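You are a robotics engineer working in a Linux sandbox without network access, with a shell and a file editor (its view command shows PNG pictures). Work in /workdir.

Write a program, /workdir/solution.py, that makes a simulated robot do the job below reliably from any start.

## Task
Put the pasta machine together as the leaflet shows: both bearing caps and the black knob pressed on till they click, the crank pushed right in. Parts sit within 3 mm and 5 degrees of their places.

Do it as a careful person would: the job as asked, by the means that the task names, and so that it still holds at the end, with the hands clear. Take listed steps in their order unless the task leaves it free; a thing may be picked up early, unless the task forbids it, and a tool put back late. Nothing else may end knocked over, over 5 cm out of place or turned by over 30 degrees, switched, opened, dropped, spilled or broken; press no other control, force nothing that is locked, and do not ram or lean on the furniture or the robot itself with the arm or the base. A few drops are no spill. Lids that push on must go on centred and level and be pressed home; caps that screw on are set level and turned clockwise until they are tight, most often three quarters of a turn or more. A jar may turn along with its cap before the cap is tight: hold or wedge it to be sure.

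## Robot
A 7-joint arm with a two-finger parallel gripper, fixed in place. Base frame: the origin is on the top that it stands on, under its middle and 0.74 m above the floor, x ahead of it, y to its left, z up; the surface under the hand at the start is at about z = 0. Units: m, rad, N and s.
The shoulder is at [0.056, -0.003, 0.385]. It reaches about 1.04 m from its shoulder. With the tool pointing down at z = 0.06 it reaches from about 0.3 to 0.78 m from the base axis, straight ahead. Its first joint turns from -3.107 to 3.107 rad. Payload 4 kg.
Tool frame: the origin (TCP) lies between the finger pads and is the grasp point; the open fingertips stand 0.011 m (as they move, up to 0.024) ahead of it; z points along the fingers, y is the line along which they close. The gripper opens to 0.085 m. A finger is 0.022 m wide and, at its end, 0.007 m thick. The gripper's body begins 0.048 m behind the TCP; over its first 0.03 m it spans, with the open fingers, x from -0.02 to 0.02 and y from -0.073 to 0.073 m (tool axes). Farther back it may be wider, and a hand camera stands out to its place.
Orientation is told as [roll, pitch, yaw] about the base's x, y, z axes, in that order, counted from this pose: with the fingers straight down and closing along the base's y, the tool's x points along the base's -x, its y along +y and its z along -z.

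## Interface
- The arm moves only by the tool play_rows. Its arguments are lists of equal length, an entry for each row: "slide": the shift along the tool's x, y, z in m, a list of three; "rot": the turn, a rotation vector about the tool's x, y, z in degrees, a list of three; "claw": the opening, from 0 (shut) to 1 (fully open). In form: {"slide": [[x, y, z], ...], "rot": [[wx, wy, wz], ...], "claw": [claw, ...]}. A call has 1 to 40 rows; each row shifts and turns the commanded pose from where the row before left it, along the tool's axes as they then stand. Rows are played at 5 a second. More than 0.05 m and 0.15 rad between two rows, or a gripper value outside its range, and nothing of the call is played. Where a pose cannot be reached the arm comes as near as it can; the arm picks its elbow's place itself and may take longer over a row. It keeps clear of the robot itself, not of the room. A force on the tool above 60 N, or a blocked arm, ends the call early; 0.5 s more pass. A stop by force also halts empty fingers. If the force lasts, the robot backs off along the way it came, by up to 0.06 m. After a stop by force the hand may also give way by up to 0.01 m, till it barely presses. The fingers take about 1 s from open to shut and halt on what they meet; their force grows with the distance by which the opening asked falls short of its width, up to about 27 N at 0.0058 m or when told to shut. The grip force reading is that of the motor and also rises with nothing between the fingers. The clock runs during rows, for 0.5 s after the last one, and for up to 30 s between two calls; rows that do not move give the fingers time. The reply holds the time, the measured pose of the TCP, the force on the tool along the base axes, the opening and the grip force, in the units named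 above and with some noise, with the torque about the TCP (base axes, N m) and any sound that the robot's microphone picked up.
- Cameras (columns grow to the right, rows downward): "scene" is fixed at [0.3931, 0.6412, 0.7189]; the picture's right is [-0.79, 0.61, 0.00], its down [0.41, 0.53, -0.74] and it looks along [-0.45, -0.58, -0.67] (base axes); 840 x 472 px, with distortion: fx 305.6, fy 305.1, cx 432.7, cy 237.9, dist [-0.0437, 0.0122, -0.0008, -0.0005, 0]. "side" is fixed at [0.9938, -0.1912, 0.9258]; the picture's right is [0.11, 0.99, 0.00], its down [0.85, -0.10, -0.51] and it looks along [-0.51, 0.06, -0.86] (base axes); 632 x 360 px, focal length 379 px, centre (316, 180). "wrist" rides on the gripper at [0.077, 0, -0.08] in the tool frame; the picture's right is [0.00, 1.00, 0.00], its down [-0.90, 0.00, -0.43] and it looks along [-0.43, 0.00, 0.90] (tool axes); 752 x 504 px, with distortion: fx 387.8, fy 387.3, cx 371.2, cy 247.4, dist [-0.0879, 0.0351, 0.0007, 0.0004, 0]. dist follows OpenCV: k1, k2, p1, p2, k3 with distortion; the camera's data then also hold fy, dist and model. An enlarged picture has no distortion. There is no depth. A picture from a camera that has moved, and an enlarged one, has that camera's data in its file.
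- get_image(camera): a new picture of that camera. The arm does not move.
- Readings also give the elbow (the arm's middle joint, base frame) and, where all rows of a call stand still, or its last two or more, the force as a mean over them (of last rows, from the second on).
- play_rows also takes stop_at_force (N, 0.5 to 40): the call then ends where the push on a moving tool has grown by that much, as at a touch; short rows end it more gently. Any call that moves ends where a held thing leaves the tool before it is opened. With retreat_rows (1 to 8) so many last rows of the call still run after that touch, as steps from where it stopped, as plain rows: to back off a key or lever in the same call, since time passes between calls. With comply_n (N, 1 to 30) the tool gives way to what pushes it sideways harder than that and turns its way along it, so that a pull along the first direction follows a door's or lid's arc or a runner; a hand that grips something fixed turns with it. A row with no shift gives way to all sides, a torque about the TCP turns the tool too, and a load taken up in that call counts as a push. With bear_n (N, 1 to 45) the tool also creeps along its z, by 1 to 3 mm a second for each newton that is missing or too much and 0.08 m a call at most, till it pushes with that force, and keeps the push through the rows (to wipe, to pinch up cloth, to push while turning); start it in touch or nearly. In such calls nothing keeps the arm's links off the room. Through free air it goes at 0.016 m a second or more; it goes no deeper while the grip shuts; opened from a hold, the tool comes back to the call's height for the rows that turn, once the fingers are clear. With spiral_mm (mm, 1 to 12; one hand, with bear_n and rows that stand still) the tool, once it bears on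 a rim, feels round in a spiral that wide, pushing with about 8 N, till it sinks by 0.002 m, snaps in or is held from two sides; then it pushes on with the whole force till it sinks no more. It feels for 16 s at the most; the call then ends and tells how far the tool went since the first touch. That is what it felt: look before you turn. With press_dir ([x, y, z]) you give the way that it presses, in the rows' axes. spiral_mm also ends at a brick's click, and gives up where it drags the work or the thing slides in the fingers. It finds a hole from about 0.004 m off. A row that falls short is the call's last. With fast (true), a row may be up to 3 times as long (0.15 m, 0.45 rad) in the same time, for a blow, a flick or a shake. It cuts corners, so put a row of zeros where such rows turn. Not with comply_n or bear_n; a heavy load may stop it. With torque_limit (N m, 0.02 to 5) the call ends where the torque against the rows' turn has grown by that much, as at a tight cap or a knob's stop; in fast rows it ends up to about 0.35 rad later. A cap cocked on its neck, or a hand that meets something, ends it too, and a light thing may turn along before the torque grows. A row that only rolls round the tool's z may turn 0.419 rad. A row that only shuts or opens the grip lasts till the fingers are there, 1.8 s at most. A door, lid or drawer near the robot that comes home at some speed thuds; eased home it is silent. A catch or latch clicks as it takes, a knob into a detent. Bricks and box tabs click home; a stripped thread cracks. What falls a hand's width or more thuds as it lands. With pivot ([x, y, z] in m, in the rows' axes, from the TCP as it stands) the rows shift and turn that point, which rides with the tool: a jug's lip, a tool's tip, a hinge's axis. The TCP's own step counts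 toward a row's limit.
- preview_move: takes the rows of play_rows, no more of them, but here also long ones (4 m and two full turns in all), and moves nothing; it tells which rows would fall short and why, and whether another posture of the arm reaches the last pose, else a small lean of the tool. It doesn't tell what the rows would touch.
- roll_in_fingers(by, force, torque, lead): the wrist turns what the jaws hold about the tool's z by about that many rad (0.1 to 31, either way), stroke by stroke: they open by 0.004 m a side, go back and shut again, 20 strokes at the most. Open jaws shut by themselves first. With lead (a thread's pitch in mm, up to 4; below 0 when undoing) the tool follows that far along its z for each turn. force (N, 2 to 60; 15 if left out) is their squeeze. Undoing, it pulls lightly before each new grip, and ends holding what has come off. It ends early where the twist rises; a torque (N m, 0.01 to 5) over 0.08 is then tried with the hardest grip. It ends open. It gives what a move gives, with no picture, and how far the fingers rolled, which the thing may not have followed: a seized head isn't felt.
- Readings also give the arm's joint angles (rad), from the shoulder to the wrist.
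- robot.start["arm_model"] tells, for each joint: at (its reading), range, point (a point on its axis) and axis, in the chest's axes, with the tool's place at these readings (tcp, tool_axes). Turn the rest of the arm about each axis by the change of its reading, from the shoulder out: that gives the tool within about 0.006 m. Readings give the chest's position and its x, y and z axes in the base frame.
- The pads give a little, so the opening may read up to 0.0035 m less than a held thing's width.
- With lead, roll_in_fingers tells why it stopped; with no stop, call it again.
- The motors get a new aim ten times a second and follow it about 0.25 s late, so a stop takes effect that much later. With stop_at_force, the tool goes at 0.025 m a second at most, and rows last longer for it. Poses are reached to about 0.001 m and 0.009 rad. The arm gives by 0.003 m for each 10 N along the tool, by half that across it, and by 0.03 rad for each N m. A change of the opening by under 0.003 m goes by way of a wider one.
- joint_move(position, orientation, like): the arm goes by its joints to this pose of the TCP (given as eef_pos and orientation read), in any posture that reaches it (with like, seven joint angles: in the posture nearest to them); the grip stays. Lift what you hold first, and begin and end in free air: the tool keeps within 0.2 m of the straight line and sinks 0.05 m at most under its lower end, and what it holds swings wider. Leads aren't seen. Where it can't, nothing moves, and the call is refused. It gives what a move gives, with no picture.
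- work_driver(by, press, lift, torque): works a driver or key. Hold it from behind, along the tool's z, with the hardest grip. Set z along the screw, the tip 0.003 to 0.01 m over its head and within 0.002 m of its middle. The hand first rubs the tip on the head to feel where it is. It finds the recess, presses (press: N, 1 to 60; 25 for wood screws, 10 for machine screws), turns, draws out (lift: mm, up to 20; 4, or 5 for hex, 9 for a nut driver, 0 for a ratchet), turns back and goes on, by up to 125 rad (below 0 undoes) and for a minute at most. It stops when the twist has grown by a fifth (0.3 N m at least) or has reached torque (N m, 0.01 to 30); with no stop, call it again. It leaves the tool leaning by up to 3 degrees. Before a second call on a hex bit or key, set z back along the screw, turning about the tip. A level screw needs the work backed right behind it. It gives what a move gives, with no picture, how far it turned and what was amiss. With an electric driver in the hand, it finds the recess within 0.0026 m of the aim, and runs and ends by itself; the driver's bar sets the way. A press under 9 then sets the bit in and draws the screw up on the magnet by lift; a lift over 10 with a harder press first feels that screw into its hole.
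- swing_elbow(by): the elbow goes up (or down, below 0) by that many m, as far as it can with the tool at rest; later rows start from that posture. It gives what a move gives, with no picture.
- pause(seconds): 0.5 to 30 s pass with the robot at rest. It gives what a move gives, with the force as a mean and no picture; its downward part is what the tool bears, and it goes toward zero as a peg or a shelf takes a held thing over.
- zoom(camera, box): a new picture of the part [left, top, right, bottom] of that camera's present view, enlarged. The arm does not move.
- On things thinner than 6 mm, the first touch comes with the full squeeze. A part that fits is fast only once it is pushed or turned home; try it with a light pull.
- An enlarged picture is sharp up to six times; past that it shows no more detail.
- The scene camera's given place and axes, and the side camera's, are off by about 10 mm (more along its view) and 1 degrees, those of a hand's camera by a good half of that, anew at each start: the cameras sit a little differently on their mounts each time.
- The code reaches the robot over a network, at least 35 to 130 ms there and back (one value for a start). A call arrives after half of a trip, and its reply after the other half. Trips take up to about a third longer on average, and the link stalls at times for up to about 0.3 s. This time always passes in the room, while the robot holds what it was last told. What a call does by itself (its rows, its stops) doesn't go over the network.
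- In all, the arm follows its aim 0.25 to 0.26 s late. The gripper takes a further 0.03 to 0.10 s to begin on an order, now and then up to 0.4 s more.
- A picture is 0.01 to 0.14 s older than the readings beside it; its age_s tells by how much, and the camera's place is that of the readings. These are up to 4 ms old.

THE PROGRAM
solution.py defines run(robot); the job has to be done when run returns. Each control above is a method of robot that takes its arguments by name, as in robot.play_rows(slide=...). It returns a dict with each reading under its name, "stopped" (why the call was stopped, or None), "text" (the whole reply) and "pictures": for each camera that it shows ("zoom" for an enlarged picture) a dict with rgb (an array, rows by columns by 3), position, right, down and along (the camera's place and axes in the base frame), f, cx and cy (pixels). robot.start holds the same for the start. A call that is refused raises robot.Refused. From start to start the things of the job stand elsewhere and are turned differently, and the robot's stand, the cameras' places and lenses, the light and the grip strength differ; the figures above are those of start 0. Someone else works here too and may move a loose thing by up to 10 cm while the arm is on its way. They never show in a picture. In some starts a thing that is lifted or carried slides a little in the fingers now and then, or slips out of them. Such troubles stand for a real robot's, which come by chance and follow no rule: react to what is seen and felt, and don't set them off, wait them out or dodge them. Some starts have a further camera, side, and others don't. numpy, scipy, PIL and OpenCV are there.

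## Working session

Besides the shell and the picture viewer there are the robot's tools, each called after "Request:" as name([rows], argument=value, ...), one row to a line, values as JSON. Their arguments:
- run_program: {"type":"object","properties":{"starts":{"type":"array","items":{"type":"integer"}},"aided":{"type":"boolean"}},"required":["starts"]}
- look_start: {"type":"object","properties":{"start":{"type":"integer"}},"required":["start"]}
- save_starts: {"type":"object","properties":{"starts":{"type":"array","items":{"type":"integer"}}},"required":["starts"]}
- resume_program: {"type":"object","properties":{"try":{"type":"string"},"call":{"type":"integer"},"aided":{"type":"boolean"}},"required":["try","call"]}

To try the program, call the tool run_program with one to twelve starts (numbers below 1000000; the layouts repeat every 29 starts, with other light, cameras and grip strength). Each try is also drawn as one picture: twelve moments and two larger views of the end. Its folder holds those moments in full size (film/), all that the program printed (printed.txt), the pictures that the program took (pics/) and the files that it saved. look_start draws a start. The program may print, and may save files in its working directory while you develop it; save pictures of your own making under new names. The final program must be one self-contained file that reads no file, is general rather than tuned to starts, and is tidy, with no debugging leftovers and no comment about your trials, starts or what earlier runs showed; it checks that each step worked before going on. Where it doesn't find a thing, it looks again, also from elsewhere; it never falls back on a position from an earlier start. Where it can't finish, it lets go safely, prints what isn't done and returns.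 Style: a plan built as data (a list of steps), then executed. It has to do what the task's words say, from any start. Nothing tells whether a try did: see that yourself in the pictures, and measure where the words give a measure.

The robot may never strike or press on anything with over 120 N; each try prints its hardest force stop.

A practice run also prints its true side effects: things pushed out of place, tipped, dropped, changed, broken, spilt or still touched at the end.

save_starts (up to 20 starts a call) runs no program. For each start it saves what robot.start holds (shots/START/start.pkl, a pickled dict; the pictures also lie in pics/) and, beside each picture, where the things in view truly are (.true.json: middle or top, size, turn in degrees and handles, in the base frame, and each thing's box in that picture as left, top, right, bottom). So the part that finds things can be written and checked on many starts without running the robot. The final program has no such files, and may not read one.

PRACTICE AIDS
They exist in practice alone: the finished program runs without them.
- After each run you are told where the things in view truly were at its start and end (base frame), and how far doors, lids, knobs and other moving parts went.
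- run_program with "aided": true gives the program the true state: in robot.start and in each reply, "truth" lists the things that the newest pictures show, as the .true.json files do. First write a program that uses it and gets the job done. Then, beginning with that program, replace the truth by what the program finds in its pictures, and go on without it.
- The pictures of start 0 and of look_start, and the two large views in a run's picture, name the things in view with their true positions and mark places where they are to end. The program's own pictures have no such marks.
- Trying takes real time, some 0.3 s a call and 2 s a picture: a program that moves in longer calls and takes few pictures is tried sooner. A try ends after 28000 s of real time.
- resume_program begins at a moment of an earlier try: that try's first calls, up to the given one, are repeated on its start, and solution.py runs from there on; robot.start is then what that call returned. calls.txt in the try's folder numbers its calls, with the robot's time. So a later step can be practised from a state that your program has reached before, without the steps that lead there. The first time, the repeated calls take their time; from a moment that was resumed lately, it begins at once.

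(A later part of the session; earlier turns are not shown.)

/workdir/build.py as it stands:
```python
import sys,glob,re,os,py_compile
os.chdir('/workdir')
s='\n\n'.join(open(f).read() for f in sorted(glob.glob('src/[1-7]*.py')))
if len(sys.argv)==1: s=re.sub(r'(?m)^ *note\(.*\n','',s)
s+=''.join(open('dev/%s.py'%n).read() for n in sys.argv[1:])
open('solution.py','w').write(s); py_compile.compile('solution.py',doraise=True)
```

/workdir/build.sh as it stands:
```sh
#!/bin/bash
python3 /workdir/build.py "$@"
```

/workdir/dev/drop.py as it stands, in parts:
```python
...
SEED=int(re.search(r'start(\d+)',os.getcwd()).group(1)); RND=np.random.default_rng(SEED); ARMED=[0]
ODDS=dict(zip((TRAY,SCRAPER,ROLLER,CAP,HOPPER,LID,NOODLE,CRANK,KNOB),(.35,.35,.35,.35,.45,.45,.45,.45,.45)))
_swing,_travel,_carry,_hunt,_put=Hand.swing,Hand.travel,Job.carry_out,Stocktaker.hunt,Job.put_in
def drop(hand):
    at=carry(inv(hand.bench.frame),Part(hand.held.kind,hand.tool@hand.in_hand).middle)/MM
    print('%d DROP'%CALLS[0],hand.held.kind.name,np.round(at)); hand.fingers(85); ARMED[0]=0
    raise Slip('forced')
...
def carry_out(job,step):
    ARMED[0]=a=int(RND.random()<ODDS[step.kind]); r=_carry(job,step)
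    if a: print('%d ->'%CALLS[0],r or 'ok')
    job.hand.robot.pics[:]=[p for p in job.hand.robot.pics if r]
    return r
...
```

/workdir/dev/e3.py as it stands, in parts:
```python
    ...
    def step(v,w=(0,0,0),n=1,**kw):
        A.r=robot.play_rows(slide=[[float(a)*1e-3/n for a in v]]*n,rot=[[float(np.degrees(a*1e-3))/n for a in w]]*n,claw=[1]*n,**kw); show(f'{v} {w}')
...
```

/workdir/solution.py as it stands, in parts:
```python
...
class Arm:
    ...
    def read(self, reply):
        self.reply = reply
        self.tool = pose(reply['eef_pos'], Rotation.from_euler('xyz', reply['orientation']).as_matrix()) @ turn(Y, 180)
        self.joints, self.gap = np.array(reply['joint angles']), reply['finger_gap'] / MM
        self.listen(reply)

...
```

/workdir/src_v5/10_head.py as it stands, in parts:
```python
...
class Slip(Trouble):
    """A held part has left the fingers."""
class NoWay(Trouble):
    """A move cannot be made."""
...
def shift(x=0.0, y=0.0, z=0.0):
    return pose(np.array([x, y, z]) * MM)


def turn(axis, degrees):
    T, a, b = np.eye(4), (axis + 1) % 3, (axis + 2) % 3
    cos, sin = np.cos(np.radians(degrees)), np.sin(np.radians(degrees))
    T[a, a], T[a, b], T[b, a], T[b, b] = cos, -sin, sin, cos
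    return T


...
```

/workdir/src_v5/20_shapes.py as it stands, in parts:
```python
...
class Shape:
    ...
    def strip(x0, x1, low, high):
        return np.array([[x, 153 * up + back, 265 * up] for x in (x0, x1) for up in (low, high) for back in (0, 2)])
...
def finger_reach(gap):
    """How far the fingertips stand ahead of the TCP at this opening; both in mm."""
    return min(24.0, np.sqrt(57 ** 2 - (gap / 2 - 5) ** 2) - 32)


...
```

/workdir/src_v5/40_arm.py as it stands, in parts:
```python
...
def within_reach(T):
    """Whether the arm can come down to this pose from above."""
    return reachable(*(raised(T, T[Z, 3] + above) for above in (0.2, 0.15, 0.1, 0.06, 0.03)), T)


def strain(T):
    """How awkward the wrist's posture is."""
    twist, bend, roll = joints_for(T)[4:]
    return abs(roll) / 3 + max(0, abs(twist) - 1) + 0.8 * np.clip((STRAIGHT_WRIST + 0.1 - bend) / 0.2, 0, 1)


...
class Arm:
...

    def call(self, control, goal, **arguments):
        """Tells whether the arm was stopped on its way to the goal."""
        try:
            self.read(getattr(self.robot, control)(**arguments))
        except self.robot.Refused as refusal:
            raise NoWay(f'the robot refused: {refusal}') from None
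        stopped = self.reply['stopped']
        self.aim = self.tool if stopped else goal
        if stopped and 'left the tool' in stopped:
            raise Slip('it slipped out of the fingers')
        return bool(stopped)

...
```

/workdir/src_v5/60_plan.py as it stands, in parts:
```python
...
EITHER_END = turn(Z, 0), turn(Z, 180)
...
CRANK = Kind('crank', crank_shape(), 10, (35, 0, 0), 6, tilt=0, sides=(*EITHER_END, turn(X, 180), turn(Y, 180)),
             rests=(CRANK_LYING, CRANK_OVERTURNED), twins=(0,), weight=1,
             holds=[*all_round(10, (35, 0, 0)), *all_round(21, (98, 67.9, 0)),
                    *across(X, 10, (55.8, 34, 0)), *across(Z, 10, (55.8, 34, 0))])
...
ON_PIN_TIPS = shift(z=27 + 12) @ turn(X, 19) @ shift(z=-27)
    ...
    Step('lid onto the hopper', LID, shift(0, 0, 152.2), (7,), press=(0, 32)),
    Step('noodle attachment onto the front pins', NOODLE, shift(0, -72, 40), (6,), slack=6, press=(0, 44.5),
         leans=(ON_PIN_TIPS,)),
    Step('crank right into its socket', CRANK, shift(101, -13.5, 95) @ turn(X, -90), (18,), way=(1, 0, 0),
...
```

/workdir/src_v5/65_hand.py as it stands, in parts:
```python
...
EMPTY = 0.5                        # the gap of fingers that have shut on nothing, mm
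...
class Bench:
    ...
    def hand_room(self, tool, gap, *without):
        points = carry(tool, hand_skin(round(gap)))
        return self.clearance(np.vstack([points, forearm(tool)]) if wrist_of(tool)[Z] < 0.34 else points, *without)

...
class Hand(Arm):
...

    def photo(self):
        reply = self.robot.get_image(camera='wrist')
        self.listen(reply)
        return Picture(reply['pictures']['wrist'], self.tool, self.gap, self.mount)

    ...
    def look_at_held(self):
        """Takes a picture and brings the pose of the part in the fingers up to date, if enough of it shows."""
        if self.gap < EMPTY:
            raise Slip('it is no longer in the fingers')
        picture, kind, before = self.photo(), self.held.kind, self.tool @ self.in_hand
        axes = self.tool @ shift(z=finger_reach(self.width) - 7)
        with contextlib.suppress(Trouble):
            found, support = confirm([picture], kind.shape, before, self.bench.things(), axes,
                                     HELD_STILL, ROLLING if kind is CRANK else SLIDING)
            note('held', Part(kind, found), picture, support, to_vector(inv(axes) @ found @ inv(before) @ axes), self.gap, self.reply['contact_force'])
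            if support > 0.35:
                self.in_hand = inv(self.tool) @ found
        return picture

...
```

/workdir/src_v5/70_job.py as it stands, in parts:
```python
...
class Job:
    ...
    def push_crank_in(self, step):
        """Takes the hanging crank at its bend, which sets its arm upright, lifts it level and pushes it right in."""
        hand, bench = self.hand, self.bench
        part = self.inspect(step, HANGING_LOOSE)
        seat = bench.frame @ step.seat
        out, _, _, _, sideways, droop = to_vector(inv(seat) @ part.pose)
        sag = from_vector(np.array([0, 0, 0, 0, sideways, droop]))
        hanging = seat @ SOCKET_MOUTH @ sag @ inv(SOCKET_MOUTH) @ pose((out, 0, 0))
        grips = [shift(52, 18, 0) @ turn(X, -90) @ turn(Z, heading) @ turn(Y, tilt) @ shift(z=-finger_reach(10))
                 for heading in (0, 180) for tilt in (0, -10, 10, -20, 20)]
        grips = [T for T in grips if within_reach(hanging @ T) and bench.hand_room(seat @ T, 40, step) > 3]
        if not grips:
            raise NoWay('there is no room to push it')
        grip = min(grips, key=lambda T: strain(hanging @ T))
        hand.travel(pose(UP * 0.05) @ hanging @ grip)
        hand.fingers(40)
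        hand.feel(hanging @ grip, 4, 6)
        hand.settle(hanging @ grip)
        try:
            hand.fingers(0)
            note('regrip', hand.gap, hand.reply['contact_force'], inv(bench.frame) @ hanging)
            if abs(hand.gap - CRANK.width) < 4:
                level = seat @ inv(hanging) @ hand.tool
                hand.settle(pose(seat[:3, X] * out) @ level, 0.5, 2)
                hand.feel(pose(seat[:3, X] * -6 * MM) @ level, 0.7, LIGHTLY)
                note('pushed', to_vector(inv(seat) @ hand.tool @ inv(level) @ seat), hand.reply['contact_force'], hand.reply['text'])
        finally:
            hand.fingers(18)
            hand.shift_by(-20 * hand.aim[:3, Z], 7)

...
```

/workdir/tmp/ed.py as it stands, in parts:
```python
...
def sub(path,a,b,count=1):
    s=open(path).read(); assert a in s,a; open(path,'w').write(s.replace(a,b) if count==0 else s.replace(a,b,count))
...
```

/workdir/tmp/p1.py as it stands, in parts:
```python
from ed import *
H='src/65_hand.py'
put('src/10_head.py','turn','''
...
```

```bash
cd /workdir && cat > tmp/e.py <<'E'
from ed import *
H='src/65_hand.py'
sub(H,"""        if self.gap < EMPTY:
            raise Slip('it is no longer in the fingers')
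        picture, kind""","        picture, kind")
sub(H,"""    def photo(self):""",'''    def call(self, control, goal, **arguments):
        stopped = super().call(control, goal, **arguments)
        if self.held and self.gap < EMPTY:
            raise Slip('it is no longer in the fingers')
        return stopped

    def photo(self):''')
sub(P,""", slack=6, press=(0, 44.5),
         leans=(ON_PIN_TIPS,)),""",""", slack=6, leans=(ON_PIN_TIPS,)),""")
sub(J,"""        grips = [shift(52, 18, 0) @ turn(X, -90) @ turn(Z, heading) @ turn(Y, tilt) @ shift(z=-finger_reach(10))
                 for heading in (0, 180) for tilt in (0, -10, 10, -20, 20)]
        grips = [T for T in grips if within_reach(hanging @ T) and bench.hand_room(seat @ T, 40, step) > 3]
        if not grips:
            raise NoWay('there is no room to push it')
        grip = min(grips, key=lambda T: strain(hanging @ T))
""","""        at_bend, back = shift(52, 18, 0) @ turn(X, -90), shift(z=-finger_reach(CRANK.width))
        grips = [(abs(lean), turn(X, lean) @ at_bend @ side @ turn(Y, tilt) @ back)
                 for lean in range(-20, 25, 5) for side in EITHER_END for tilt in (0, -10, 10, -20, 20)]
        grips = [(cost + strain(hanging @ T), T) for cost, T in grips
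                 if within_reach(hanging @ T) and bench.hand_room(seat @ T, 40, step) > 3]
        if not grips:
            raise NoWay('there is no room to push it')
        grip = min(grips, key=lambda option: option[0])[1]
""")
E
PYTHONPATH=tmp:$PYTHONPATH python3 tmp/e.py; grep -n "noodle attachment onto" src/60_plan.py | awk '{print length($0)}'; cat dev/drop.py; cat tmp/lg.sh
```

```text
118

import re
SEARCHES=1
SEED=int(re.search(r'start(\d+)',os.getcwd()).group(1)); RND=np.random.default_rng(SEED); ARMED=[0]
ODDS=dict(zip((TRAY,SCRAPER,ROLLER,CAP,HOPPER,LID,NOODLE,CRANK,KNOB),(.35,.35,.35,.35,.45,.45,.45,.45,.45)))
_swing,_travel,_carry,_hunt,_put=Hand.swing,Hand.travel,Job.carry_out,Stocktaker.hunt,Job.put_in
def drop(hand):
    at=carry(inv(hand.bench.frame),Part(hand.held.kind,hand.tool@hand.in_hand).middle)/MM
    print('%d DROP'%CALLS[0],hand.held.kind.name,np.round(at)); hand.fingers(85); ARMED[0]=0
    raise Slip('forced')
def swing(hand,posture,halvings=2):
    if ARMED[0]==2 and hand.held and halvings==2 and RND.random()<0.85:
        _swing(hand,hand.joints+(posture-hand.joints)*min(1,RND.uniform(0,1.15))); drop(hand)
    _swing(hand,posture,halvings)
def travel(hand,goal):
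    _travel(hand,goal)
    if ARMED[0]==2 and hand.held: drop(hand)
def put_in(job,step,seat):
    ARMED[0]*=2; _put(job,step,seat)
def carry_out(job,step):
    ARMED[0]=a=int(RND.random()<ODDS[step.kind]); r=_carry(job,step)
    if a: print('%d ->'%CALLS[0],r or 'ok')
    job.hand.robot.pics[:]=[p for p in job.hand.robot.pics if r]
    return r
HUNTS=[]
def hunt(self,kind):
    robot=self.hand.robot; n=len(robot.pics); st=state(JOB[0]); part=None
    try: part=_hunt(self,kind); return part
    finally:
        ts=[t for p in robot.pics[n:] for t in (p['truth'] or []) if t['name']==kind.name]
        pickle.dump(dict(kind=kind.name,pics=robot.pics[n:],state=st,pose=part and part.pose),open('hunt_%d.pkl'%CALLS[0],'wb'))
        if part and ts:
            t=min(ts,key=lambda t:norm(part.middle-t['centre']))
            print('  hunt n%d'%(len(robot.pics)-n),'err %.0f'%(norm(part.middle-t['centre'])/MM),'tilt %.0f/%s'%(np.degrees(np.arccos(np.clip(part.pose[2,2],-1,1))),t['tilt']),np.round(carry(inv(self.bench.frame),part.middle)/MM))
        else: print('  hunt',part and fmt(part),'true',{tuple(np.round(carry(inv(self.bench.frame),np.array(t['centre']))/MM).tolist()) for t in ts})
Hand.swing,Hand.travel,Job.carry_out,Stocktaker.hunt,Job.put_in=swing,travel,carry_out,hunt,put_in
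_note=note
def note(*w):
    if w[0]=='TROUBLE' and w[1]=='forced': checkpoint(JOB[0],'c%d'%CALLS[0]); w=('forced',)
    _note(*w)
#!/bin/bash
# lg.sh run_start from to [width]
d=runs/${1%_*}_start${1#*_}
grep -v "s find\|s travel\|s confirm\|s stock\|frame check\|s grip inf" /workdir/$d/log.txt | awk -v a=$2 -v b=$3 '$1>=a && $1<=b' | awk -v all=$ALL '/sighting/{if(!all && !($0~/#/))next} {print}' | sed 's/  */ /g; s/\[ /[/g; s/ \]/]/g' | cut -c1-${4:-230}
```

```bash
cd /workdir && python3 - <<'E'
s=open('dev/drop.py').read()
a=s.index('def carry_out(job,step):'); b=s.index('HUNTS=[]')
s=s[:a]+'''def carry_out(job,step):
    ARMED[0]=a=int(RND.random()<ODDS[step.kind] and step not in job.bench.fitted)
    try: _carry(job,step)
    except Exception as e: print('%d -> FAIL'%CALLS[0],e); raise
    if a: print('%d -> ok'%CALLS[0])
    job.hand.robot.pics.clear()
LEANS=[range(-20,25,5),(15,-15),(10,-10)][SEED%3]
_print=print
def print(*a,**k):
    if not (len(a)==1 and str(a[0]).endswith(': forced')): _print(*a,**k)
'''+s[b:]
open('dev/drop.py','w').write(s)
E
./build.sh dbg drop && sed -i 's/for lean in range(-20, 25, 5) for side/for lean in LEANS for side/' solution.py && grep -c LEANS solution.py
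```

```text
2
```

Request:
run_program(starts=[500,501,502,503,504,505,506,528], aided=true)

```text
start 500: the program ran to its end; ended at 2632 s after 1342 calls; force stops 0; side effects: none; picture: runs/041_start500/film.png
truly, at the start (base frame, m): crumb tray middle [0.415, 0.103, 0.01], turned 135.0 degrees; scraper middle [0.751, -0.246, 0.012], turned 133.0 degrees; steel roller middle [0.666, -0.322, 0.02], turned 51.0 degrees; scraper middle [0.716, -0.274, 0.012], turned 138.0 degrees; steel roller middle [0.629, -0.368, 0.02], turned 51.0 degrees; hopper middle [0.586, -0.484, 0.023], turned 146.0 degrees; hopper lid middle [0.325, 0.03, 0.017], turned 129.0 degrees; noodle attachment middle [0.192, 0.022, 0.026], turned 131.0 degrees; crank middle [0.158, -0.211, 0.009], turned 167.0 degrees; bearing cap middle [0.587, -0.059, 0.021], turned -149.0 degrees; bearing cap middle [0.497, -0.025, 0.021], turned -126.0 degrees; gap knob middle [0.675, -0.142, 0.01], turned -52.0 degrees; pasta machine frame middle [0.455, -0.172, 0.058], turned 135.0 degrees; roller rest middle [0.648, -0.344, 0.007], turned 141.0 degrees
truly, at the end (base frame, m): crumb tray middle [0.429, -0.183, 0.02], turned 139.0 degrees; scraper middle [0.439, -0.173, 0.078], turned 139.0 degrees; steel roller middle [0.439, -0.173, 0.095], turned -131.0 degrees; scraper middle [0.42, -0.192, 0.078], turned 139.0 degrees; steel roller middle [0.42, -0.193, 0.095], turned 49.0 degrees; hopper middle [0.43, -0.183, 0.136], turned 139.0 degrees; hopper lid middle [0.43, -0.184, 0.169], turned -41.0 degrees; noodle attachment middle [0.478, -0.129, 0.066], turned 139.0 degrees; crank middle [0.315, -0.067, 0.056], turned 139.0 degrees; bearing cap middle [0.367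, -0.127, 0.122], turned -41.0 degrees; bearing cap middle [0.493, -0.238, 0.122], turned 139.0 degrees; gap knob middle [0.523, -0.265, 0.105], turned -77.0 degrees; pasta machine frame middle [0.45, -0.174, 0.058], turned 139.0 degrees
295 DROP bearing cap [ 14. -93. 118.]
  hunt n12 err 0 tilt 1/0 [ 43. -72.  31.]
383 -> ok
402 DROP hopper [  1.  -0. 213.]
  hunt n12 err 0 tilt 4/4 [  1.  -2. 142.]
483 -> ok
591 DROP crank [202.  23.  93.]
  hunt n24 err 1 tilt 12/79 [140.  -6.  13.]
794 crank right into its socket: it does not sit in its place
  hunt n12 err 1 tilt 86/5 [163. -10.  56.]
917 crank right into its socket: it does not sit in its place
  hunt n12 err 1 tilt 86/4 [163. -10.  56.]
1038 crank right into its socket: it does not sit in its place
  hunt n12 err 1 tilt 86/5 [163. -10.  56.]
1161 -> ok
1170 knob on till it clicks: it is not where it was
  hunt n12 err 1 tilt 2/0 [ -68. -191.   10.]
1230 DROP gap knob [ -80. -164.  108.]
  hunt n12 err 1 tilt 2/0 [ -74. -162.   10.]
1322 -> ok
The pasta machine is put together.

start 501: the program ran to its end; ended at 1129 s after 673 calls; force stops 0; side effects: none; picture: runs/041_start501/film.png
truly, at the start (base frame, m): crumb tray middle [0.396, 0.097, 0.01], turned 127.0 degrees; scraper middle [0.756, -0.234, 0.012], turned 147.0 degrees; steel roller middle [0.646, -0.326, 0.02], turned 60.0 degrees; scraper middle [0.712, -0.282, 0.012], turned 138.0 degrees; steel roller middle [0.616, -0.378, 0.02], turned 60.0 degrees; hopper middle [0.534, -0.47, 0.023], turned 125.0 degrees; hopper lid middle [0.329, 0.032, 0.017], turned 131.0 degrees; noodle attachment middle [0.231, -0.012, 0.026], turned 138.0 degrees; crank middle [0.194, -0.111, 0.009], turned 130.0 degrees; bearing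 cap middle [0.54, -0.081, 0.021], turned -116.0 degrees; bearing cap middle [0.513, -0.001, 0.021], turned -142.0 degrees; gap knob middle [0.617, -0.134, 0.01], turned -43.0 degrees; leaflet middle [0.26, -0.454, 0.133], turned 131.0 degrees; pasta machine frame middle [0.455, -0.172, 0.058], turned 135.0 degrees
truly, at the end (base frame, m): crumb tray middle [0.434, -0.18, 0.02], turned 135.0 degrees; scraper middle [0.444, -0.17, 0.078], turned 135.0 degrees; steel roller middle [0.445, -0.171, 0.095], turned -135.0 degrees; scraper middle [0.426, -0.19, 0.078], turned 135.0 degrees; steel roller middle [0.425, -0.19, 0.095], turned 45.0 degrees; hopper middle [0.436, -0.18, 0.136], turned 135.0 degrees; hopper lid middle [0.436, -0.18, 0.169], turned 135.0 degrees; noodle attachment middle [0.485, -0.129, 0.066], turned 135.0 degrees; crank middle [0.329, -0.056, 0.056], turned 135.0 degrees; bearing cap middle [0.376, -0.121, 0.122], turned 135.0 degrees; bearing cap middle [0.494, -0.24, 0.122], turned 135.0 degrees; gap knob middle [0.523, -0.269, 0.105], turned -65.0 degrees; pasta machine frame middle [0.455, -0.172, 0.058], turned 135.0 degrees
280 DROP bearing cap [   5. -115.  116.]
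  hunt n12 err 0 tilt 0/0 [   4. -116.   21.]
363 -> ok
499 DROP crank [212.  95. 110.]
  hunt n12 err 1 tilt 6/95 [228.  16.   7.]
618 -> ok
The pasta machine is put together.

start 502: the program ran to its end; ended at 2797 s after 1222 calls; force stops 0; side effects: mill hopper was dropped, not set down; mill noodles was dropped, not set down; mill tray was dropped, not set down; picture: runs/041_start502/film.png
truly, at the start (base frame, m): crumb tray middle [0.346, 0.157, 0.01], turned 137.0 degrees; scraper middle [0.743, -0.241, 0.012], turned 142.0 degrees; steel roller middle [0.671, -0.344, 0.02], turned 54.0 degrees; scraper middle [0.709, -0.283, 0.012], turned 134.0 degrees; steel roller middle [0.635, -0.393, 0.02], turned 54.0 degrees; hopper middle [0.488, -0.418, 0.023], turned 121.0 degrees; hopper lid middle [0.327, 0.044, 0.017], turned 139.0 degrees; noodle attachment middle [0.235, -0.014, 0.026], turned 145.0 degrees; crank middle [0.138, -0.163, 0.009], turned 129.0 degrees; bearing cap middle [0.578, -0.088, 0.021], turned -132.0 degrees; bearing cap middle [0.505, 0.027, 0.021], turned -120.0 degrees; gap knob middle [0.655, -0.147, 0.01], turned -53.0 degrees; pasta machine frame middle [0.455, -0.172, 0.058], turned 135.0 degrees
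truly, at the end (base frame, m): crumb tray middle [0.434, -0.179, 0.02], turned -45.0 degrees; scraper middle [0.444, -0.17, 0.078], turned 135.0 degrees; steel roller middle [0.445, -0.171, 0.095], turned -135.0 degrees; scraper middle [0.425, -0.19, 0.078], turned 135.0 degrees; steel roller middle [0.425, -0.19, 0.095], turned 45.0 degrees; hopper middle [0.435, -0.18, 0.136], turned -45.0 degrees; hopper lid middle [0.434, -0.179, 0.169], turned 135.0 degrees; noodle attachment middle [0.486, -0.13, 0.066], turned 135.0 degrees; crank middle [0.328, -0.056, 0.056], turned 135.0 degrees; bearing cap middle [0.376, -0.121, 0.122], turned 135.0 degrees; bearing cap middle [0.494, -0.24, 0.122], turned 135.0 degrees; gap knob middle [0.523, -0.269, 0.105], turned -82.0 degrees; pasta machine frame middle [0.456, -0.172, 0.058], turned 135.0 degrees
50 DROP crumb tray [ 13. -16. 155.]
  hunt n12 err 1 tilt 0/0 [ 2.  0. 20.]
97 -> ok
189 DROP steel roller [  0.  14. 163.]
  hunt n12 err 1 tilt 0/90 [-0. 14. 95.]
237 -> ok
327 DROP bearing cap [  4. -88. 122.]
  hunt n16 err 1 tilt 0/0 [  7. -85.  31.]
424 -> ok
439 DROP hopper [-23.   6. 208.]
  hunt n12 err 1 tilt 79/79 [   3. -215.   22.]
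545 -> ok
599 DROP noodle attachment [ -0. -82. 183.]
  hunt n12 err 1 tilt 176/176 [  -9. -132.   31.]
  hunt n12 err 1 tilt 176/176 [146. -24.  31.]
  hunt n18 err 1 tilt 91/91 [  3. -85.  61.]
  hunt n12 err 0 tilt 89/90 [129. -89.  24.]
863 noodle attachment onto the front pins: it slipped out of the fingers
  hunt n12 err 1 tilt 180/180 [ 137. -121.   25.]
921 noodle attachment onto the front pins: the fingers did not close on it
  hunt noodle attachment<[423.62   2.92  50.81] [179.76  -0.13  48.08]> true set()
  hunt n12 err 1 tilt 0/0 [ 125. -150.   25.]
1068 -> ok
1146 DROP gap knob [-125.   -0.  160.]
  hunt n12 err 1 tilt 2/0 [-125.    0.  106.]
1202 -> ok
The pasta machine is put together.

start 503: the program ran to its end; ended at 782 s after 334 calls; force stops 0; side effects: none; picture: runs/041_start503/film.png
truly, at the start (base frame, m): crumb tray middle [0.368, 0.147, 0.01], turned 136.0 degrees; scraper middle [0.749, -0.227, 0.012], turned 127.0 degrees; steel roller middle [0.695, -0.34, 0.02], turned 46.0 degrees; scraper middle [0.727, -0.286, 0.012], turned 137.0 degrees; steel roller middle [0.653, -0.383, 0.02], turned 46.0 degrees; hopper middle [0.562, -0.485, 0.023], turned 140.0 degrees; hopper lid middle [0.322, 0.042, 0.017], turned 138.0 degrees; noodle attachment middle [0.237, -0.024, 0.026], turned 130.0 degrees; crank middle [0.144, -0.241, 0.009], turned 171.0 degrees; bearing cap middle [0.584, -0.084, 0.021], turned -168.0 degrees; bearing cap middle [0.491, 0.01, 0.021], turned -116.0 degrees; gap knob middle [0.625, -0.167, 0.01], turned -43.0 degrees; pasta machine frame middle [0.455, -0.173, 0.058], turned 135.0 degrees; leaflet middle [0.381, -0.55, 0.133], turned 131.0 degrees; roller rest middle [0.674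, -0.361, 0.007], turned 136.0 degrees
truly, at the end (base frame, m): crumb tray middle [0.436, -0.181, 0.02], turned 135.0 degrees; scraper middle [0.444, -0.17, 0.078], turned 135.0 degrees; steel roller middle [0.698, -0.34, 0.02], turned -140.0 degrees; scraper middle [0.424, -0.189, 0.078], turned 135.0 degrees; steel roller middle [0.631, -0.301, 0.02], turned -168.0 degrees; hopper middle [0.562, -0.485, 0.023], turned 140.0 degrees; hopper lid middle [0.322, 0.042, 0.017], turned 138.0 degrees; noodle attachment middle [0.237, -0.024, 0.026], turned 130.0 degrees; crank middle [0.144, -0.241, 0.009], turned 171.0 degrees; bearing cap middle [0.584, -0.084, 0.021], turned -168.0 degrees; bearing cap middle [0.491, 0.01, 0.021], turned -116.0 degrees; gap knob middle [0.625, -0.167, 0.01], turned -43.0 degrees; pasta machine frame middle [0.455, -0.173, 0.058], turned 135.0 degrees; roller rest middle [0.673, -0.358, 0.007], turned 130.0 degrees; leaflet middle [0.381, -0.55, 0.133], turned 131.0 degrees
93 DROP scraper [-151.  -49.  147.]
  hunt n12 err 1 tilt 26/26 [-154.  -54.   51.]
176 -> ok
224 DROP steel roller [-197.  -14.  137.]
  hunt None true {(-299.0, -72.0, 20.0), (-224.0, -53.0, 20.0)}
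333 rear roller into its slots: the steel roller was not found
333 -> FAIL the steel roller was not found
Giving up: the steel roller was not found
Not done: rear roller into its slots
Not done: front roller into its slots
Not done: left bearing cap on till it clicks
Not done: right bearing cap on till it clicks
Not done: hopper onto the pins of the caps
Not done: lid onto the hopper
Not done: noodle attachment onto the front pins
Not done: crank right into its socket
Not done: knob on till it clicks

start 504: the program ran to its end; ended at 1353 s after 770 calls; force stops 0; side effects: none; picture: runs/041_start504/film.png
truly, at the start (base frame, m): crumb tray middle [0.371, 0.119, 0.01], turned 128.0 degrees; scraper middle [0.744, -0.236, 0.012], turned 123.0 degrees; steel roller middle [0.65, -0.334, 0.02], turned 61.0 degrees; scraper middle [0.704, -0.286, 0.012], turned 140.0 degrees; steel roller middle [0.621, -0.387, 0.02], turned 61.0 degrees; hopper middle [0.481, -0.474, 0.023], turned 133.0 degrees; hopper lid middle [0.287, 0.071, 0.017], turned 139.0 degrees; noodle attachment middle [0.194, 0.032, 0.026], turned 125.0 degrees; crank middle [0.132, -0.201, 0.009], turned 159.0 degrees; bearing cap middle [0.583, -0.098, 0.021], turned -115.0 degrees; bearing cap middle [0.465, -0.021, 0.021], turned -139.0 degrees; gap knob middle [0.625, -0.151, 0.01], turned -16.0 degrees; pasta machine frame middle [0.455, -0.172, 0.058], turned 135.0 degrees
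truly, at the end (base frame, m): crumb tray middle [0.436, -0.18, 0.02], turned 135.0 degrees; scraper middle [0.445, -0.171, 0.078], turned 135.0 degrees; steel roller middle [0.425, -0.19, 0.095], turned 45.0 degrees; scraper middle [0.425, -0.19, 0.078], turned 135.0 degrees; steel roller middle [0.444, -0.171, 0.095], turned -135.0 degrees; hopper middle [0.435, -0.18, 0.136], turned 135.0 degrees; hopper lid middle [0.435, -0.18, 0.169], turned -45.0 degrees; noodle attachment middle [0.486, -0.13, 0.066], turned 135.0 degrees; crank middle [0.329, -0.056, 0.056], turned 135.0 degrees; bearing cap middle [0.376, -0.121, 0.122], turned 134.0 degrees; bearing cap middle [0.494, -0.24, 0.122], turned 135.0 degrees; gap knob middle [0.523, -0.269, 0.105], turned -46.0 degrees; pasta machine frame middle [0.455, -0.172, 0.058], turned 135.0 degrees
50 DROP crumb tray [ 65. -70. 146.]
  hunt n12 err 1 tilt 7/173 [  -1. -101.   19.]
130 -> ok
286 left bearing cap on till it clicks: it is not where it was
  hunt n12 err 0 tilt 90/90 [  93. -166.    8.]
376 left bearing cap on till it clicks: it does not sit in its place
  hunt n12 err 1 tilt 23/23 [-88.  -0. 124.]
The pasta machine is put together.

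start 505: the program ran to its end; ended at 1050 s after 437 calls; force stops 0; side effects: mill cap on the floor; picture: runs/041_start505/film.png
truly, at the start (base frame, m): crumb tray middle [0.404, 0.103, 0.01], turned 139.0 degrees; scraper middle [0.755, -0.251, 0.012], turned 138.0 degrees; steel roller middle [0.654, -0.323, 0.02], turned 64.0 degrees; scraper middle [0.716, -0.288, 0.012], turned 135.0 degrees; steel roller middle [0.628, -0.377, 0.02], turned 64.0 degrees; hopper middle [0.474, -0.416, 0.023], turned 142.0 degrees; hopper lid middle [0.286, 0.083, 0.017], turned 133.0 degrees; noodle attachment middle [0.237, -0.003, 0.026], turned 130.0 degrees; crank middle [0.18, -0.188, 0.009], turned 113.0 degrees; bearing cap middle [0.616, -0.096, 0.021], turned -142.0 degrees; bearing cap middle [0.53, 0.004, 0.021], turned -114.0 degrees; gap knob middle [0.61, -0.159, 0.01], turned -52.0 degrees; pasta machine frame middle [0.455, -0.172, 0.058], turned 135.0 degrees
truly, at the end (base frame, m): crumb tray middle [0.434, -0.18, 0.02], turned 135.0 degrees; scraper middle [0.444, -0.171, 0.078], turned -45.0 degrees; steel roller middle [0.425, -0.19, 0.095], turned 45.0 degrees; scraper middle [0.425, -0.19, 0.078], turned 135.0 degrees; steel roller middle [0.444, -0.171, 0.095], turned -135.0 degrees; hopper middle [0.474, -0.416, 0.023], turned 142.0 degrees; hopper lid middle [0.286, 0.083, 0.017], turned 133.0 degrees; noodle attachment middle [0.237, -0.003, 0.026], turned 130.0 degrees; crank middle [0.18, -0.188, 0.009], turned 113.0 degrees; bearing cap middle [0.618, -0.095, 0.021], turned -152.0 degrees; bearing cap middle [1.113, 0.049, -0.732], turned -19.0 degrees; gap knob middle [0.61, -0.159, 0.01], turned -52.0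 degrees; pasta machine frame middle [0.455, -0.172, 0.058], turned 135.0 degrees; roller rest middle [0.641, -0.349, 0.007], turned 154.0 degrees; leaflet middle [0.31, -0.501, 0.133], turned 133.0 degrees
128 front scraper into its slots: it is not where it was
  hunt n8 err 1 tilt 2/0 [-338. -123.   12.]
174 DROP scraper [ -0. -13. 141.]
  hunt n12 err 0 tilt 0/0 [ -1. -14.  78.]
220 -> ok
312 DROP bearing cap [-78. -17. 182.]
  hunt None true {(-318.0, -641.0, -732.0), (-69.0, -190.0, 21.0)}
436 left bearing cap on till it clicks: the bearing cap was not found
436 -> FAIL the bearing cap was not found
Giving up: the bearing cap was not found
Not done: left bearing cap on till it clicks
Not done: right bearing cap on till it clicks
Not done: hopper onto the pins of the caps
Not done: lid onto the hopper
Not done: noodle attachment onto the front pins
Not done: crank right into its socket
Not done: knob on till it clicks

start 506: the program ran to its end; ended at 2708 s after 1379 calls; force stops 0; side effects: none; picture: runs/041_start506/film.png
truly, at the start (base frame, m): crumb tray middle [0.4, 0.109, 0.01], turned 129.0 degrees; scraper middle [0.738, -0.256, 0.012], turned 136.0 degrees; steel roller middle [0.693, -0.348, 0.02], turned 38.0 degrees; scraper middle [0.732, -0.299, 0.012], turned 136.0 degrees; steel roller middle [0.645, -0.385, 0.02], turned 38.0 degrees; hopper middle [0.577, -0.451, 0.023], turned 125.0 degrees; hopper lid middle [0.295, 0.06, 0.017], turned 147.0 degrees; noodle attachment middle [0.241, -0.019, 0.026], turned 128.0 degrees; crank middle [0.145, -0.227, 0.009], turned 107.0 degrees; bearing cap middle [0.583, -0.075, 0.021], turned -134.0 degrees; bearing cap middle [0.531, -0.011, 0.021], turned -173.0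 degrees; gap knob middle [0.625, -0.133, 0.01], turned -63.0 degrees; pasta machine frame middle [0.455, -0.172, 0.058], turned 135.0 degrees; roller rest middle [0.67, -0.366, 0.007], turned 128.0 degrees; leaflet middle [0.388, -0.554, 0.133], turned 130.0 degrees
truly, at the end (base frame, m): crumb tray middle [0.434, -0.18, 0.02], turned -45.0 degrees; scraper middle [0.426, -0.19, 0.078], turned 135.0 degrees; steel roller middle [0.445, -0.171, 0.095], turned -135.0 degrees; scraper middle [0.444, -0.17, 0.078], turned 135.0 degrees; steel roller middle [0.424, -0.189, 0.095], turned 45.0 degrees; hopper middle [0.434, -0.18, 0.136], turned -45.0 degrees; hopper lid middle [0.435, -0.18, 0.169], turned 135.0 degrees; noodle attachment middle [0.485, -0.129, 0.066], turned 135.0 degrees; crank middle [0.328, -0.057, 0.056], turned 136.0 degrees; bearing cap middle [0.376, -0.121, 0.122], turned 135.0 degrees; bearing cap middle [0.494, -0.239, 0.122], turned 135.0 degrees; gap knob middle [0.523, -0.268, 0.105], turned -70.0 degrees; pasta machine frame middle [0.455, -0.172, 0.058], turned 135.0 degrees
47 DROP crumb tray [  94. -115.  130.]
  hunt n12 err 0 tilt 8/8 [  87. -128.   16.]
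157 -> ok
176 DROP scraper [-145.  -57.  140.]
  hunt n12 err 1 tilt 27/27 [-152.  -44.   52.]
258 -> ok
307 DROP steel roller [-163.   -7.  151.]
  hunt n12 err 0 tilt 1/90 [-187.  -81.   12.]
390 -> ok
523 DROP hopper [-29.   0. 210.]
  hunt n12 err 0 tilt 65/65 [ -39. -147.   26.]
629 -> ok
684 noodle attachment onto the front pins: it slipped out of the fingers
  hunt n12 err 1 tilt 0/0 [250.  24.  25.]
768 noodle attachment onto the front pins: it is not to be seen at its place
  hunt n12 err 1 tilt 19/19 [  0. -72.  79.]
956 crank right into its socket: it does not sit in its place
  hunt n12 err 1 tilt 86/5 [163. -11.  56.]
1077 crank right into its socket: it does not sit in its place
  hunt n12 err 1 tilt 86/5 [163. -10.  55.]
1197 crank right into its socket: it does not sit in its place
  hunt n12 err 0 tilt 87/4 [163. -11.  56.]
The pasta machine is put together.

start 528: the program ran to its end; ended at 1035 s after 430 calls; force stops 0; side effects: mill roller on the floor; picture: runs/041_start528/film.png
truly, at the start (base frame, m): crumb tray middle [0.211, 0.336, 0.01], turned -170.0 degrees; scraper middle [0.693, 0.378, 0.012], turned 179.0 degrees; steel roller middle [0.687, 0.227, 0.02], turned 98.0 degrees; scraper middle [0.687, 0.311, 0.012], turned 169.0 degrees; steel roller middle [0.696, 0.168, 0.02], turned 98.0 degrees; hopper middle [0.622, 0.039, 0.023], turned 177.0 degrees; hopper lid middle [0.122, 0.251, 0.017], turned -180.0 degrees; noodle attachment middle [0.192, 0.157, 0.026], turned 167.0 degrees; crank middle [0.286, -0.025, 0.009], turned -148.0 degrees; bearing cap middle [0.47, 0.345, 0.021], turned -118.0 degrees; bearing cap middle [0.352, 0.318, 0.021], turned -76.0 degrees; gap knob middle [0.54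, 0.356, 0.01], turned -4.0 degrees; pasta machine frame middle [0.444, 0.2, 0.058], turned -180.0 degrees
truly, at the end (base frame, m): crumb tray middle [0.435, 0.18, 0.02], turned -180.0 degrees; scraper middle [0.435, 0.194, 0.078], turned 180.0 degrees; steel roller middle [0.928, 1.76, -0.727], turned 62.0 degrees; scraper middle [0.435, 0.166, 0.078], turned 180.0 degrees; steel roller middle [0.435, 0.166, 0.095], turned 90.0 degrees; hopper middle [0.622, 0.039, 0.023], turned 177.0 degrees; hopper lid middle [0.122, 0.251, 0.017], turned -180.0 degrees; noodle attachment middle [0.192, 0.157, 0.026], turned 167.0 degrees; crank middle [0.286, -0.025, 0.009], turned -148.0 degrees; bearing cap middle [0.47, 0.345, 0.021], turned -118.0 degrees; bearing cap middle [0.352, 0.318, 0.021], turned -76.0 degrees; gap knob middle [0.536, 0.377, 0.01], turned 19.0 degrees; pasta machine frame middle [0.444, 0.2, 0.058], turned -180.0 degrees; roller rest middle [0.685, 0.182, 0.007], turned -159.0 degrees; leaflet middle [0.642, -0.132, 0.133], turned 173.0 degrees
95 DROP scraper [-221. -108.  100.]
  hunt n12 err 0 tilt 0/0 [-224. -113.   12.]
173 -> ok
187 front scraper into its slots: it is no longer in the fingers
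188 front scraper into its slots: it slipped out of the fingers
  hunt n12 err 0 tilt 0/0 [-258. -189.   12.]
312 DROP steel roller [-186.  -56.  169.]
  hunt None true {(-494.0, -1580.0, -727.0), (0.0, 14.0, 95.0)}
426 front roller into its slots: the steel roller was not found
426 -> FAIL the steel roller was not found
Giving up: the steel roller was not found
Not done: front roller into its slots
Not done: left bearing cap on till it clicks
Not done: right bearing cap on till it clicks
Not done: hopper onto the pins of the caps
Not done: lid onto the hopper
Not done: noodle attachment onto the front pins
Not done: crank right into its socket
Not done: knob on till it clicks
```

```bash
cd /workdir && cp tmp/final_038.py solution.py
```

```text
(no output)
```

```bash
cd /workdir && tmp/lg.sh 041_503 224 340 170 | head -40; ls runs/041_start503/*.pkl | xargs -n1 basename | tr '\n' ' '; grep -c "" runs/041_start500/log.txt; tmp/lg.sh 041_500 480 800 150 | grep -i "local\|frame\|STEP\|pushed\|regrip\|TROUBLE" | head -30
```

```text
 225 440s forced
 251 493s sighting steel roller<[631.52 -300.48 19.57] [-21.06 5.78 114.3]> 263.86 0.77 -6.47 #40 #41
 268 551s sighting steel roller<[631.96 -300.36 20.14] [-64.07 5.13 114.35]> 123.58 0.62 -6.85 #42 #43
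 282 597s sighting steel roller<[130.74 374.08 35.69] [-124.96 -18.18 -97.9]> -25.84 -0.35 5.58 #44 #45
 297 651s sighting steel roller<[108.54 -35.49 69.26] [-167.66 4.48 90.95]> 53.28 0.16 -15.47 #46 #47
 316 705s sighting steel roller<[631.61 -300.2 19.81] [145.28 -5.88 -65.86]> 83.12 0.61 -6.99 #48 #49
 333 762s sighting steel roller<[631.5 -300.46 19.66] [-90.3 5.49 114.29]> 207.14 0.77 -7.37 #50 #51
 333 762s TROUBLE the steel roller was not found 
 333 762s GIVE UP Traceback (most recent call last):
hunt_137.pkl hunt_333.pkl pics.pkl state_0.pkl state_1.pkl state_2.pkl state_3.pkl state_c225.pkl state_c333.pkl state_c94.pkl 916
 483 826s local [[0.47 -0.02 0.] [0. -0. 0.04]] 0.84
 483 826s STEP lid onto the hopper
 503 863s local [[-0.07 -0.12 -0.] [-0. -0. 0.08]] 0.84
 523 884s local [[0.45 -0.07 -0.01] [-0. -0. 0.04]] 0.86
 523 884s STEP noodle attachment onto the front pins
 543 918s local [[0.19 0.16 0.] [0. -0. -0.03]] 0.81
 569 947s local [[0.36 -0.32 -0.21] [-0.11 -0.01 0.07]] 0.81
 569 947s STEP crank right into its socket
 704 1291s local [[0.23 0.06 -0.] [0. 0. 0.05]] 0.89
 721 1309s local [[0.22 -0.45 0.] [-0. -0. 0.22]] 0.76
 730 1326s regrip 9.90 [-0.5, 0.1, -0.4] <[110.67 -13.7 96.13] [-89.97 4.52 0.8]>
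 734 1333s pushed [[1.32 0.95 0.2] [0.17 0.02 -0.13]] [0.2, 0.1, 0.3] stopped in row 19: TOUCH
 743 1351s local [[0.25 0.22 -0.] [0. -0. -0.04]] 0.81
 749 1360s local [[0.16 0.01 -0.01] [0. 0. 0.1]] 0.78
 756 1376s regrip 10.10 [-0.6, 1.0, -0.3] <[101.78 -13.77 95.97] [-89.99 2.38 0.66]>
 759 1380s pushed [[0.35 0.44 0.32] [-0.01 0.08 -0.03]] [0.4, 0.4, 0.2] stopped in row 8: TOUCH
 768 1398s local [[0.41 0.31 0.] [0. -0. -0.13]] 0.80
 774 1407s local [[0.25 -0.03 -0.01] [0. 0. 0.06]] 0.75
 783 1424s regrip 10.40 [-0.3, -0.6, 0.0] <[102.28 -13.66 96.11] [-89.99 2.79 0.4]>
 785 1428s pushed [[0.59 0.37 0.76] [0.13 0.02 -0.02]] [-0.2, 0.4, -0.4] stopped in row 9: TOUCH
 794 1446s local [[0.09 -0.19 -0.01] [0. -0. 0.03]] 0.79
 794 1446s TROUBLE it does not sit in its place 
```

```bash
cd /workdir && python3 - <<'E'
import glob,re,numpy as np
for f in sorted(glob.glob('runs/0[2-4]*/log.txt')):
    step=''
    for l in open(f):
        if ' STEP ' in l: step=l.split('STEP ')[1][:14].strip()
        if 'STOPPED' in l and 'left the tool' in l:
            m=re.findall(r'\[([^\]]*)\]',l); p=np.array(m[-2].split(),float)
            print(f[5:-8],l.split()[0],step,p,re.search(r'STOPPED (.{0,40})',l)[1])
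E
grep -n "def could_be" -A5 src/65_hand.py
```

```text
021_start33 267 right bearing [ 0.42 -0.11  0.18] heard: thud | stopped in row 23: the hel
021_start35 112 rear scraper i [0.68 0.3  0.18] heard: thud | stopped in row 13: the hel
021_start35 364 hopper onto th [0.46 0.17 0.21] heard: thud | stopped in row 19: the hel
022_start58 224 left bearing c [ 0.51 -0.21  0.18] heard: thud | stopped in row 21: the hel
022_start59 55 crumb tray bet [ 0.43 -0.18  0.17] stopped in row 25: the held thing left t
022_start61 132 front scraper [ 0.77 -0.27  0.18] heard: thud | stopped in row 14: the hel
022_start62 129 front scraper [ 0.76 -0.25  0.18] heard: thud | stopped in row 16: the hel
022_start62 328 hopper onto th [ 0.58 -0.45  0.21] stopped in row 11: the held thing left t
022_start66 51 crumb tray bet [ 0.43 -0.18  0.18] stopped in row 24: the held thing left t
022_start66 84 crumb tray bet [ 0.45 -0.17  0.2 ] heard: thud | stopped in row 40: the hel
024_start5 380 lid onto the h [0.31 0.04 0.16] stopped in row 9: the held thing left th
029_start61 255 left bearing c [ 0.5  -0.24  0.21] heard: thud | stopped: the held thing le
029_start62 139 front scraper [ 0.78 -0.25  0.07] stopped: the held thing left the tool; t
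031_start102 611 hopper onto th [ 0.54 -0.43  0.15] stopped in row 6: the held thing left th
031_start102 769 noodle attachm [ 0.25 -0.02  0.15] stopped in row 8: the held thing left th
031_start103 711 noodle attachm [0.42 0.03 0.14] stopped in row 7: the held thing left th
032_start211 63 crumb tray bet [ 0.43 -0.18  0.08] stopped in row 18: the held thing left t
032_start217 254 left bearing c [ 0.51 -0.13  0.15] heard: thud | stopped: the held thing le
032_start218 132 front scraper [ 0.77 -0.29  0.07] stopped: the held thing left the tool; t
032_start218 231 front scraper [ 0.55 -0.06  0.03] stopped in row 1: the held thing left th
033_start220 90 rear scraper i [ 0.72 -0.29  0.12] stopped in row 6: the held thing left th
033_start220 430 right bearing [ 0.45 -0.12  0.15] stopped: the held thing left the tool; t
033_start227 47 crumb tray bet [0.41 0.05 0.15] stopped: the held thing left the tool; t
033_start230 134 front scraper [ 0.76 -0.24  0.06] stopped in row 3: the held thing left th
034_start231 423 lid onto the h [0.35 0.05 0.21] stopped: the held thing left the tool; t
034_start238 53 crumb tray bet [0.43 0.18 0.15] stopped in row 1: the held thing left th
034_start267 245 left bearing c [0.35 0.32 0.12] stopped: the held thing left the tool; t
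034_start267 384 hopper onto th [0.62 0.04 0.15] stopped in row 6: the held thing left th
034_start267 519 noodle attachm [0.24 0.12 0.2 ] stopped in row 13: the held thing left t
034_start267 633 noodle attachm [0.48 0.07 0.08] heard: thud | stopped in row 6: the held
035_start325 131 front scraper [0.7  0.38 0.07] stopped: the held thing left the tool; t
035_start325 185 front scraper [0.77 0.31 0.24] heard: thud | stopped in row 13: the hel
035_start325 471 lid onto the h [0.14 0.26 0.15] stopped: the held thing left the tool; t
035_start325 570 noodle attachm [0.44 0.27 0.18] heard: thud | stopped in row 8: the held
041_start502 863 noodle attachm [0.39 0.03 0.12] stopped: the held thing left the tool; t
041_start506 684 noodle attachm [ 0.25 -0.02  0.16] stopped in row 9: the held thing left th
041_start528 188 front scraper [0.7  0.38 0.07] stopped in row 1: the held thing left th
112:    def could_be(self, part):
113-        """Whether a part could lie like this: on the table and clear of the other things, or about where it belongs."""
114-        return (self.clearance(part.skin) > -5 and self.beyond(part.skin).min() == 0
115-                or any(part.sits(seat, 6) for seat in self.open_seats(part.kind)))
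116-
117-    def beyond(self, places):
```

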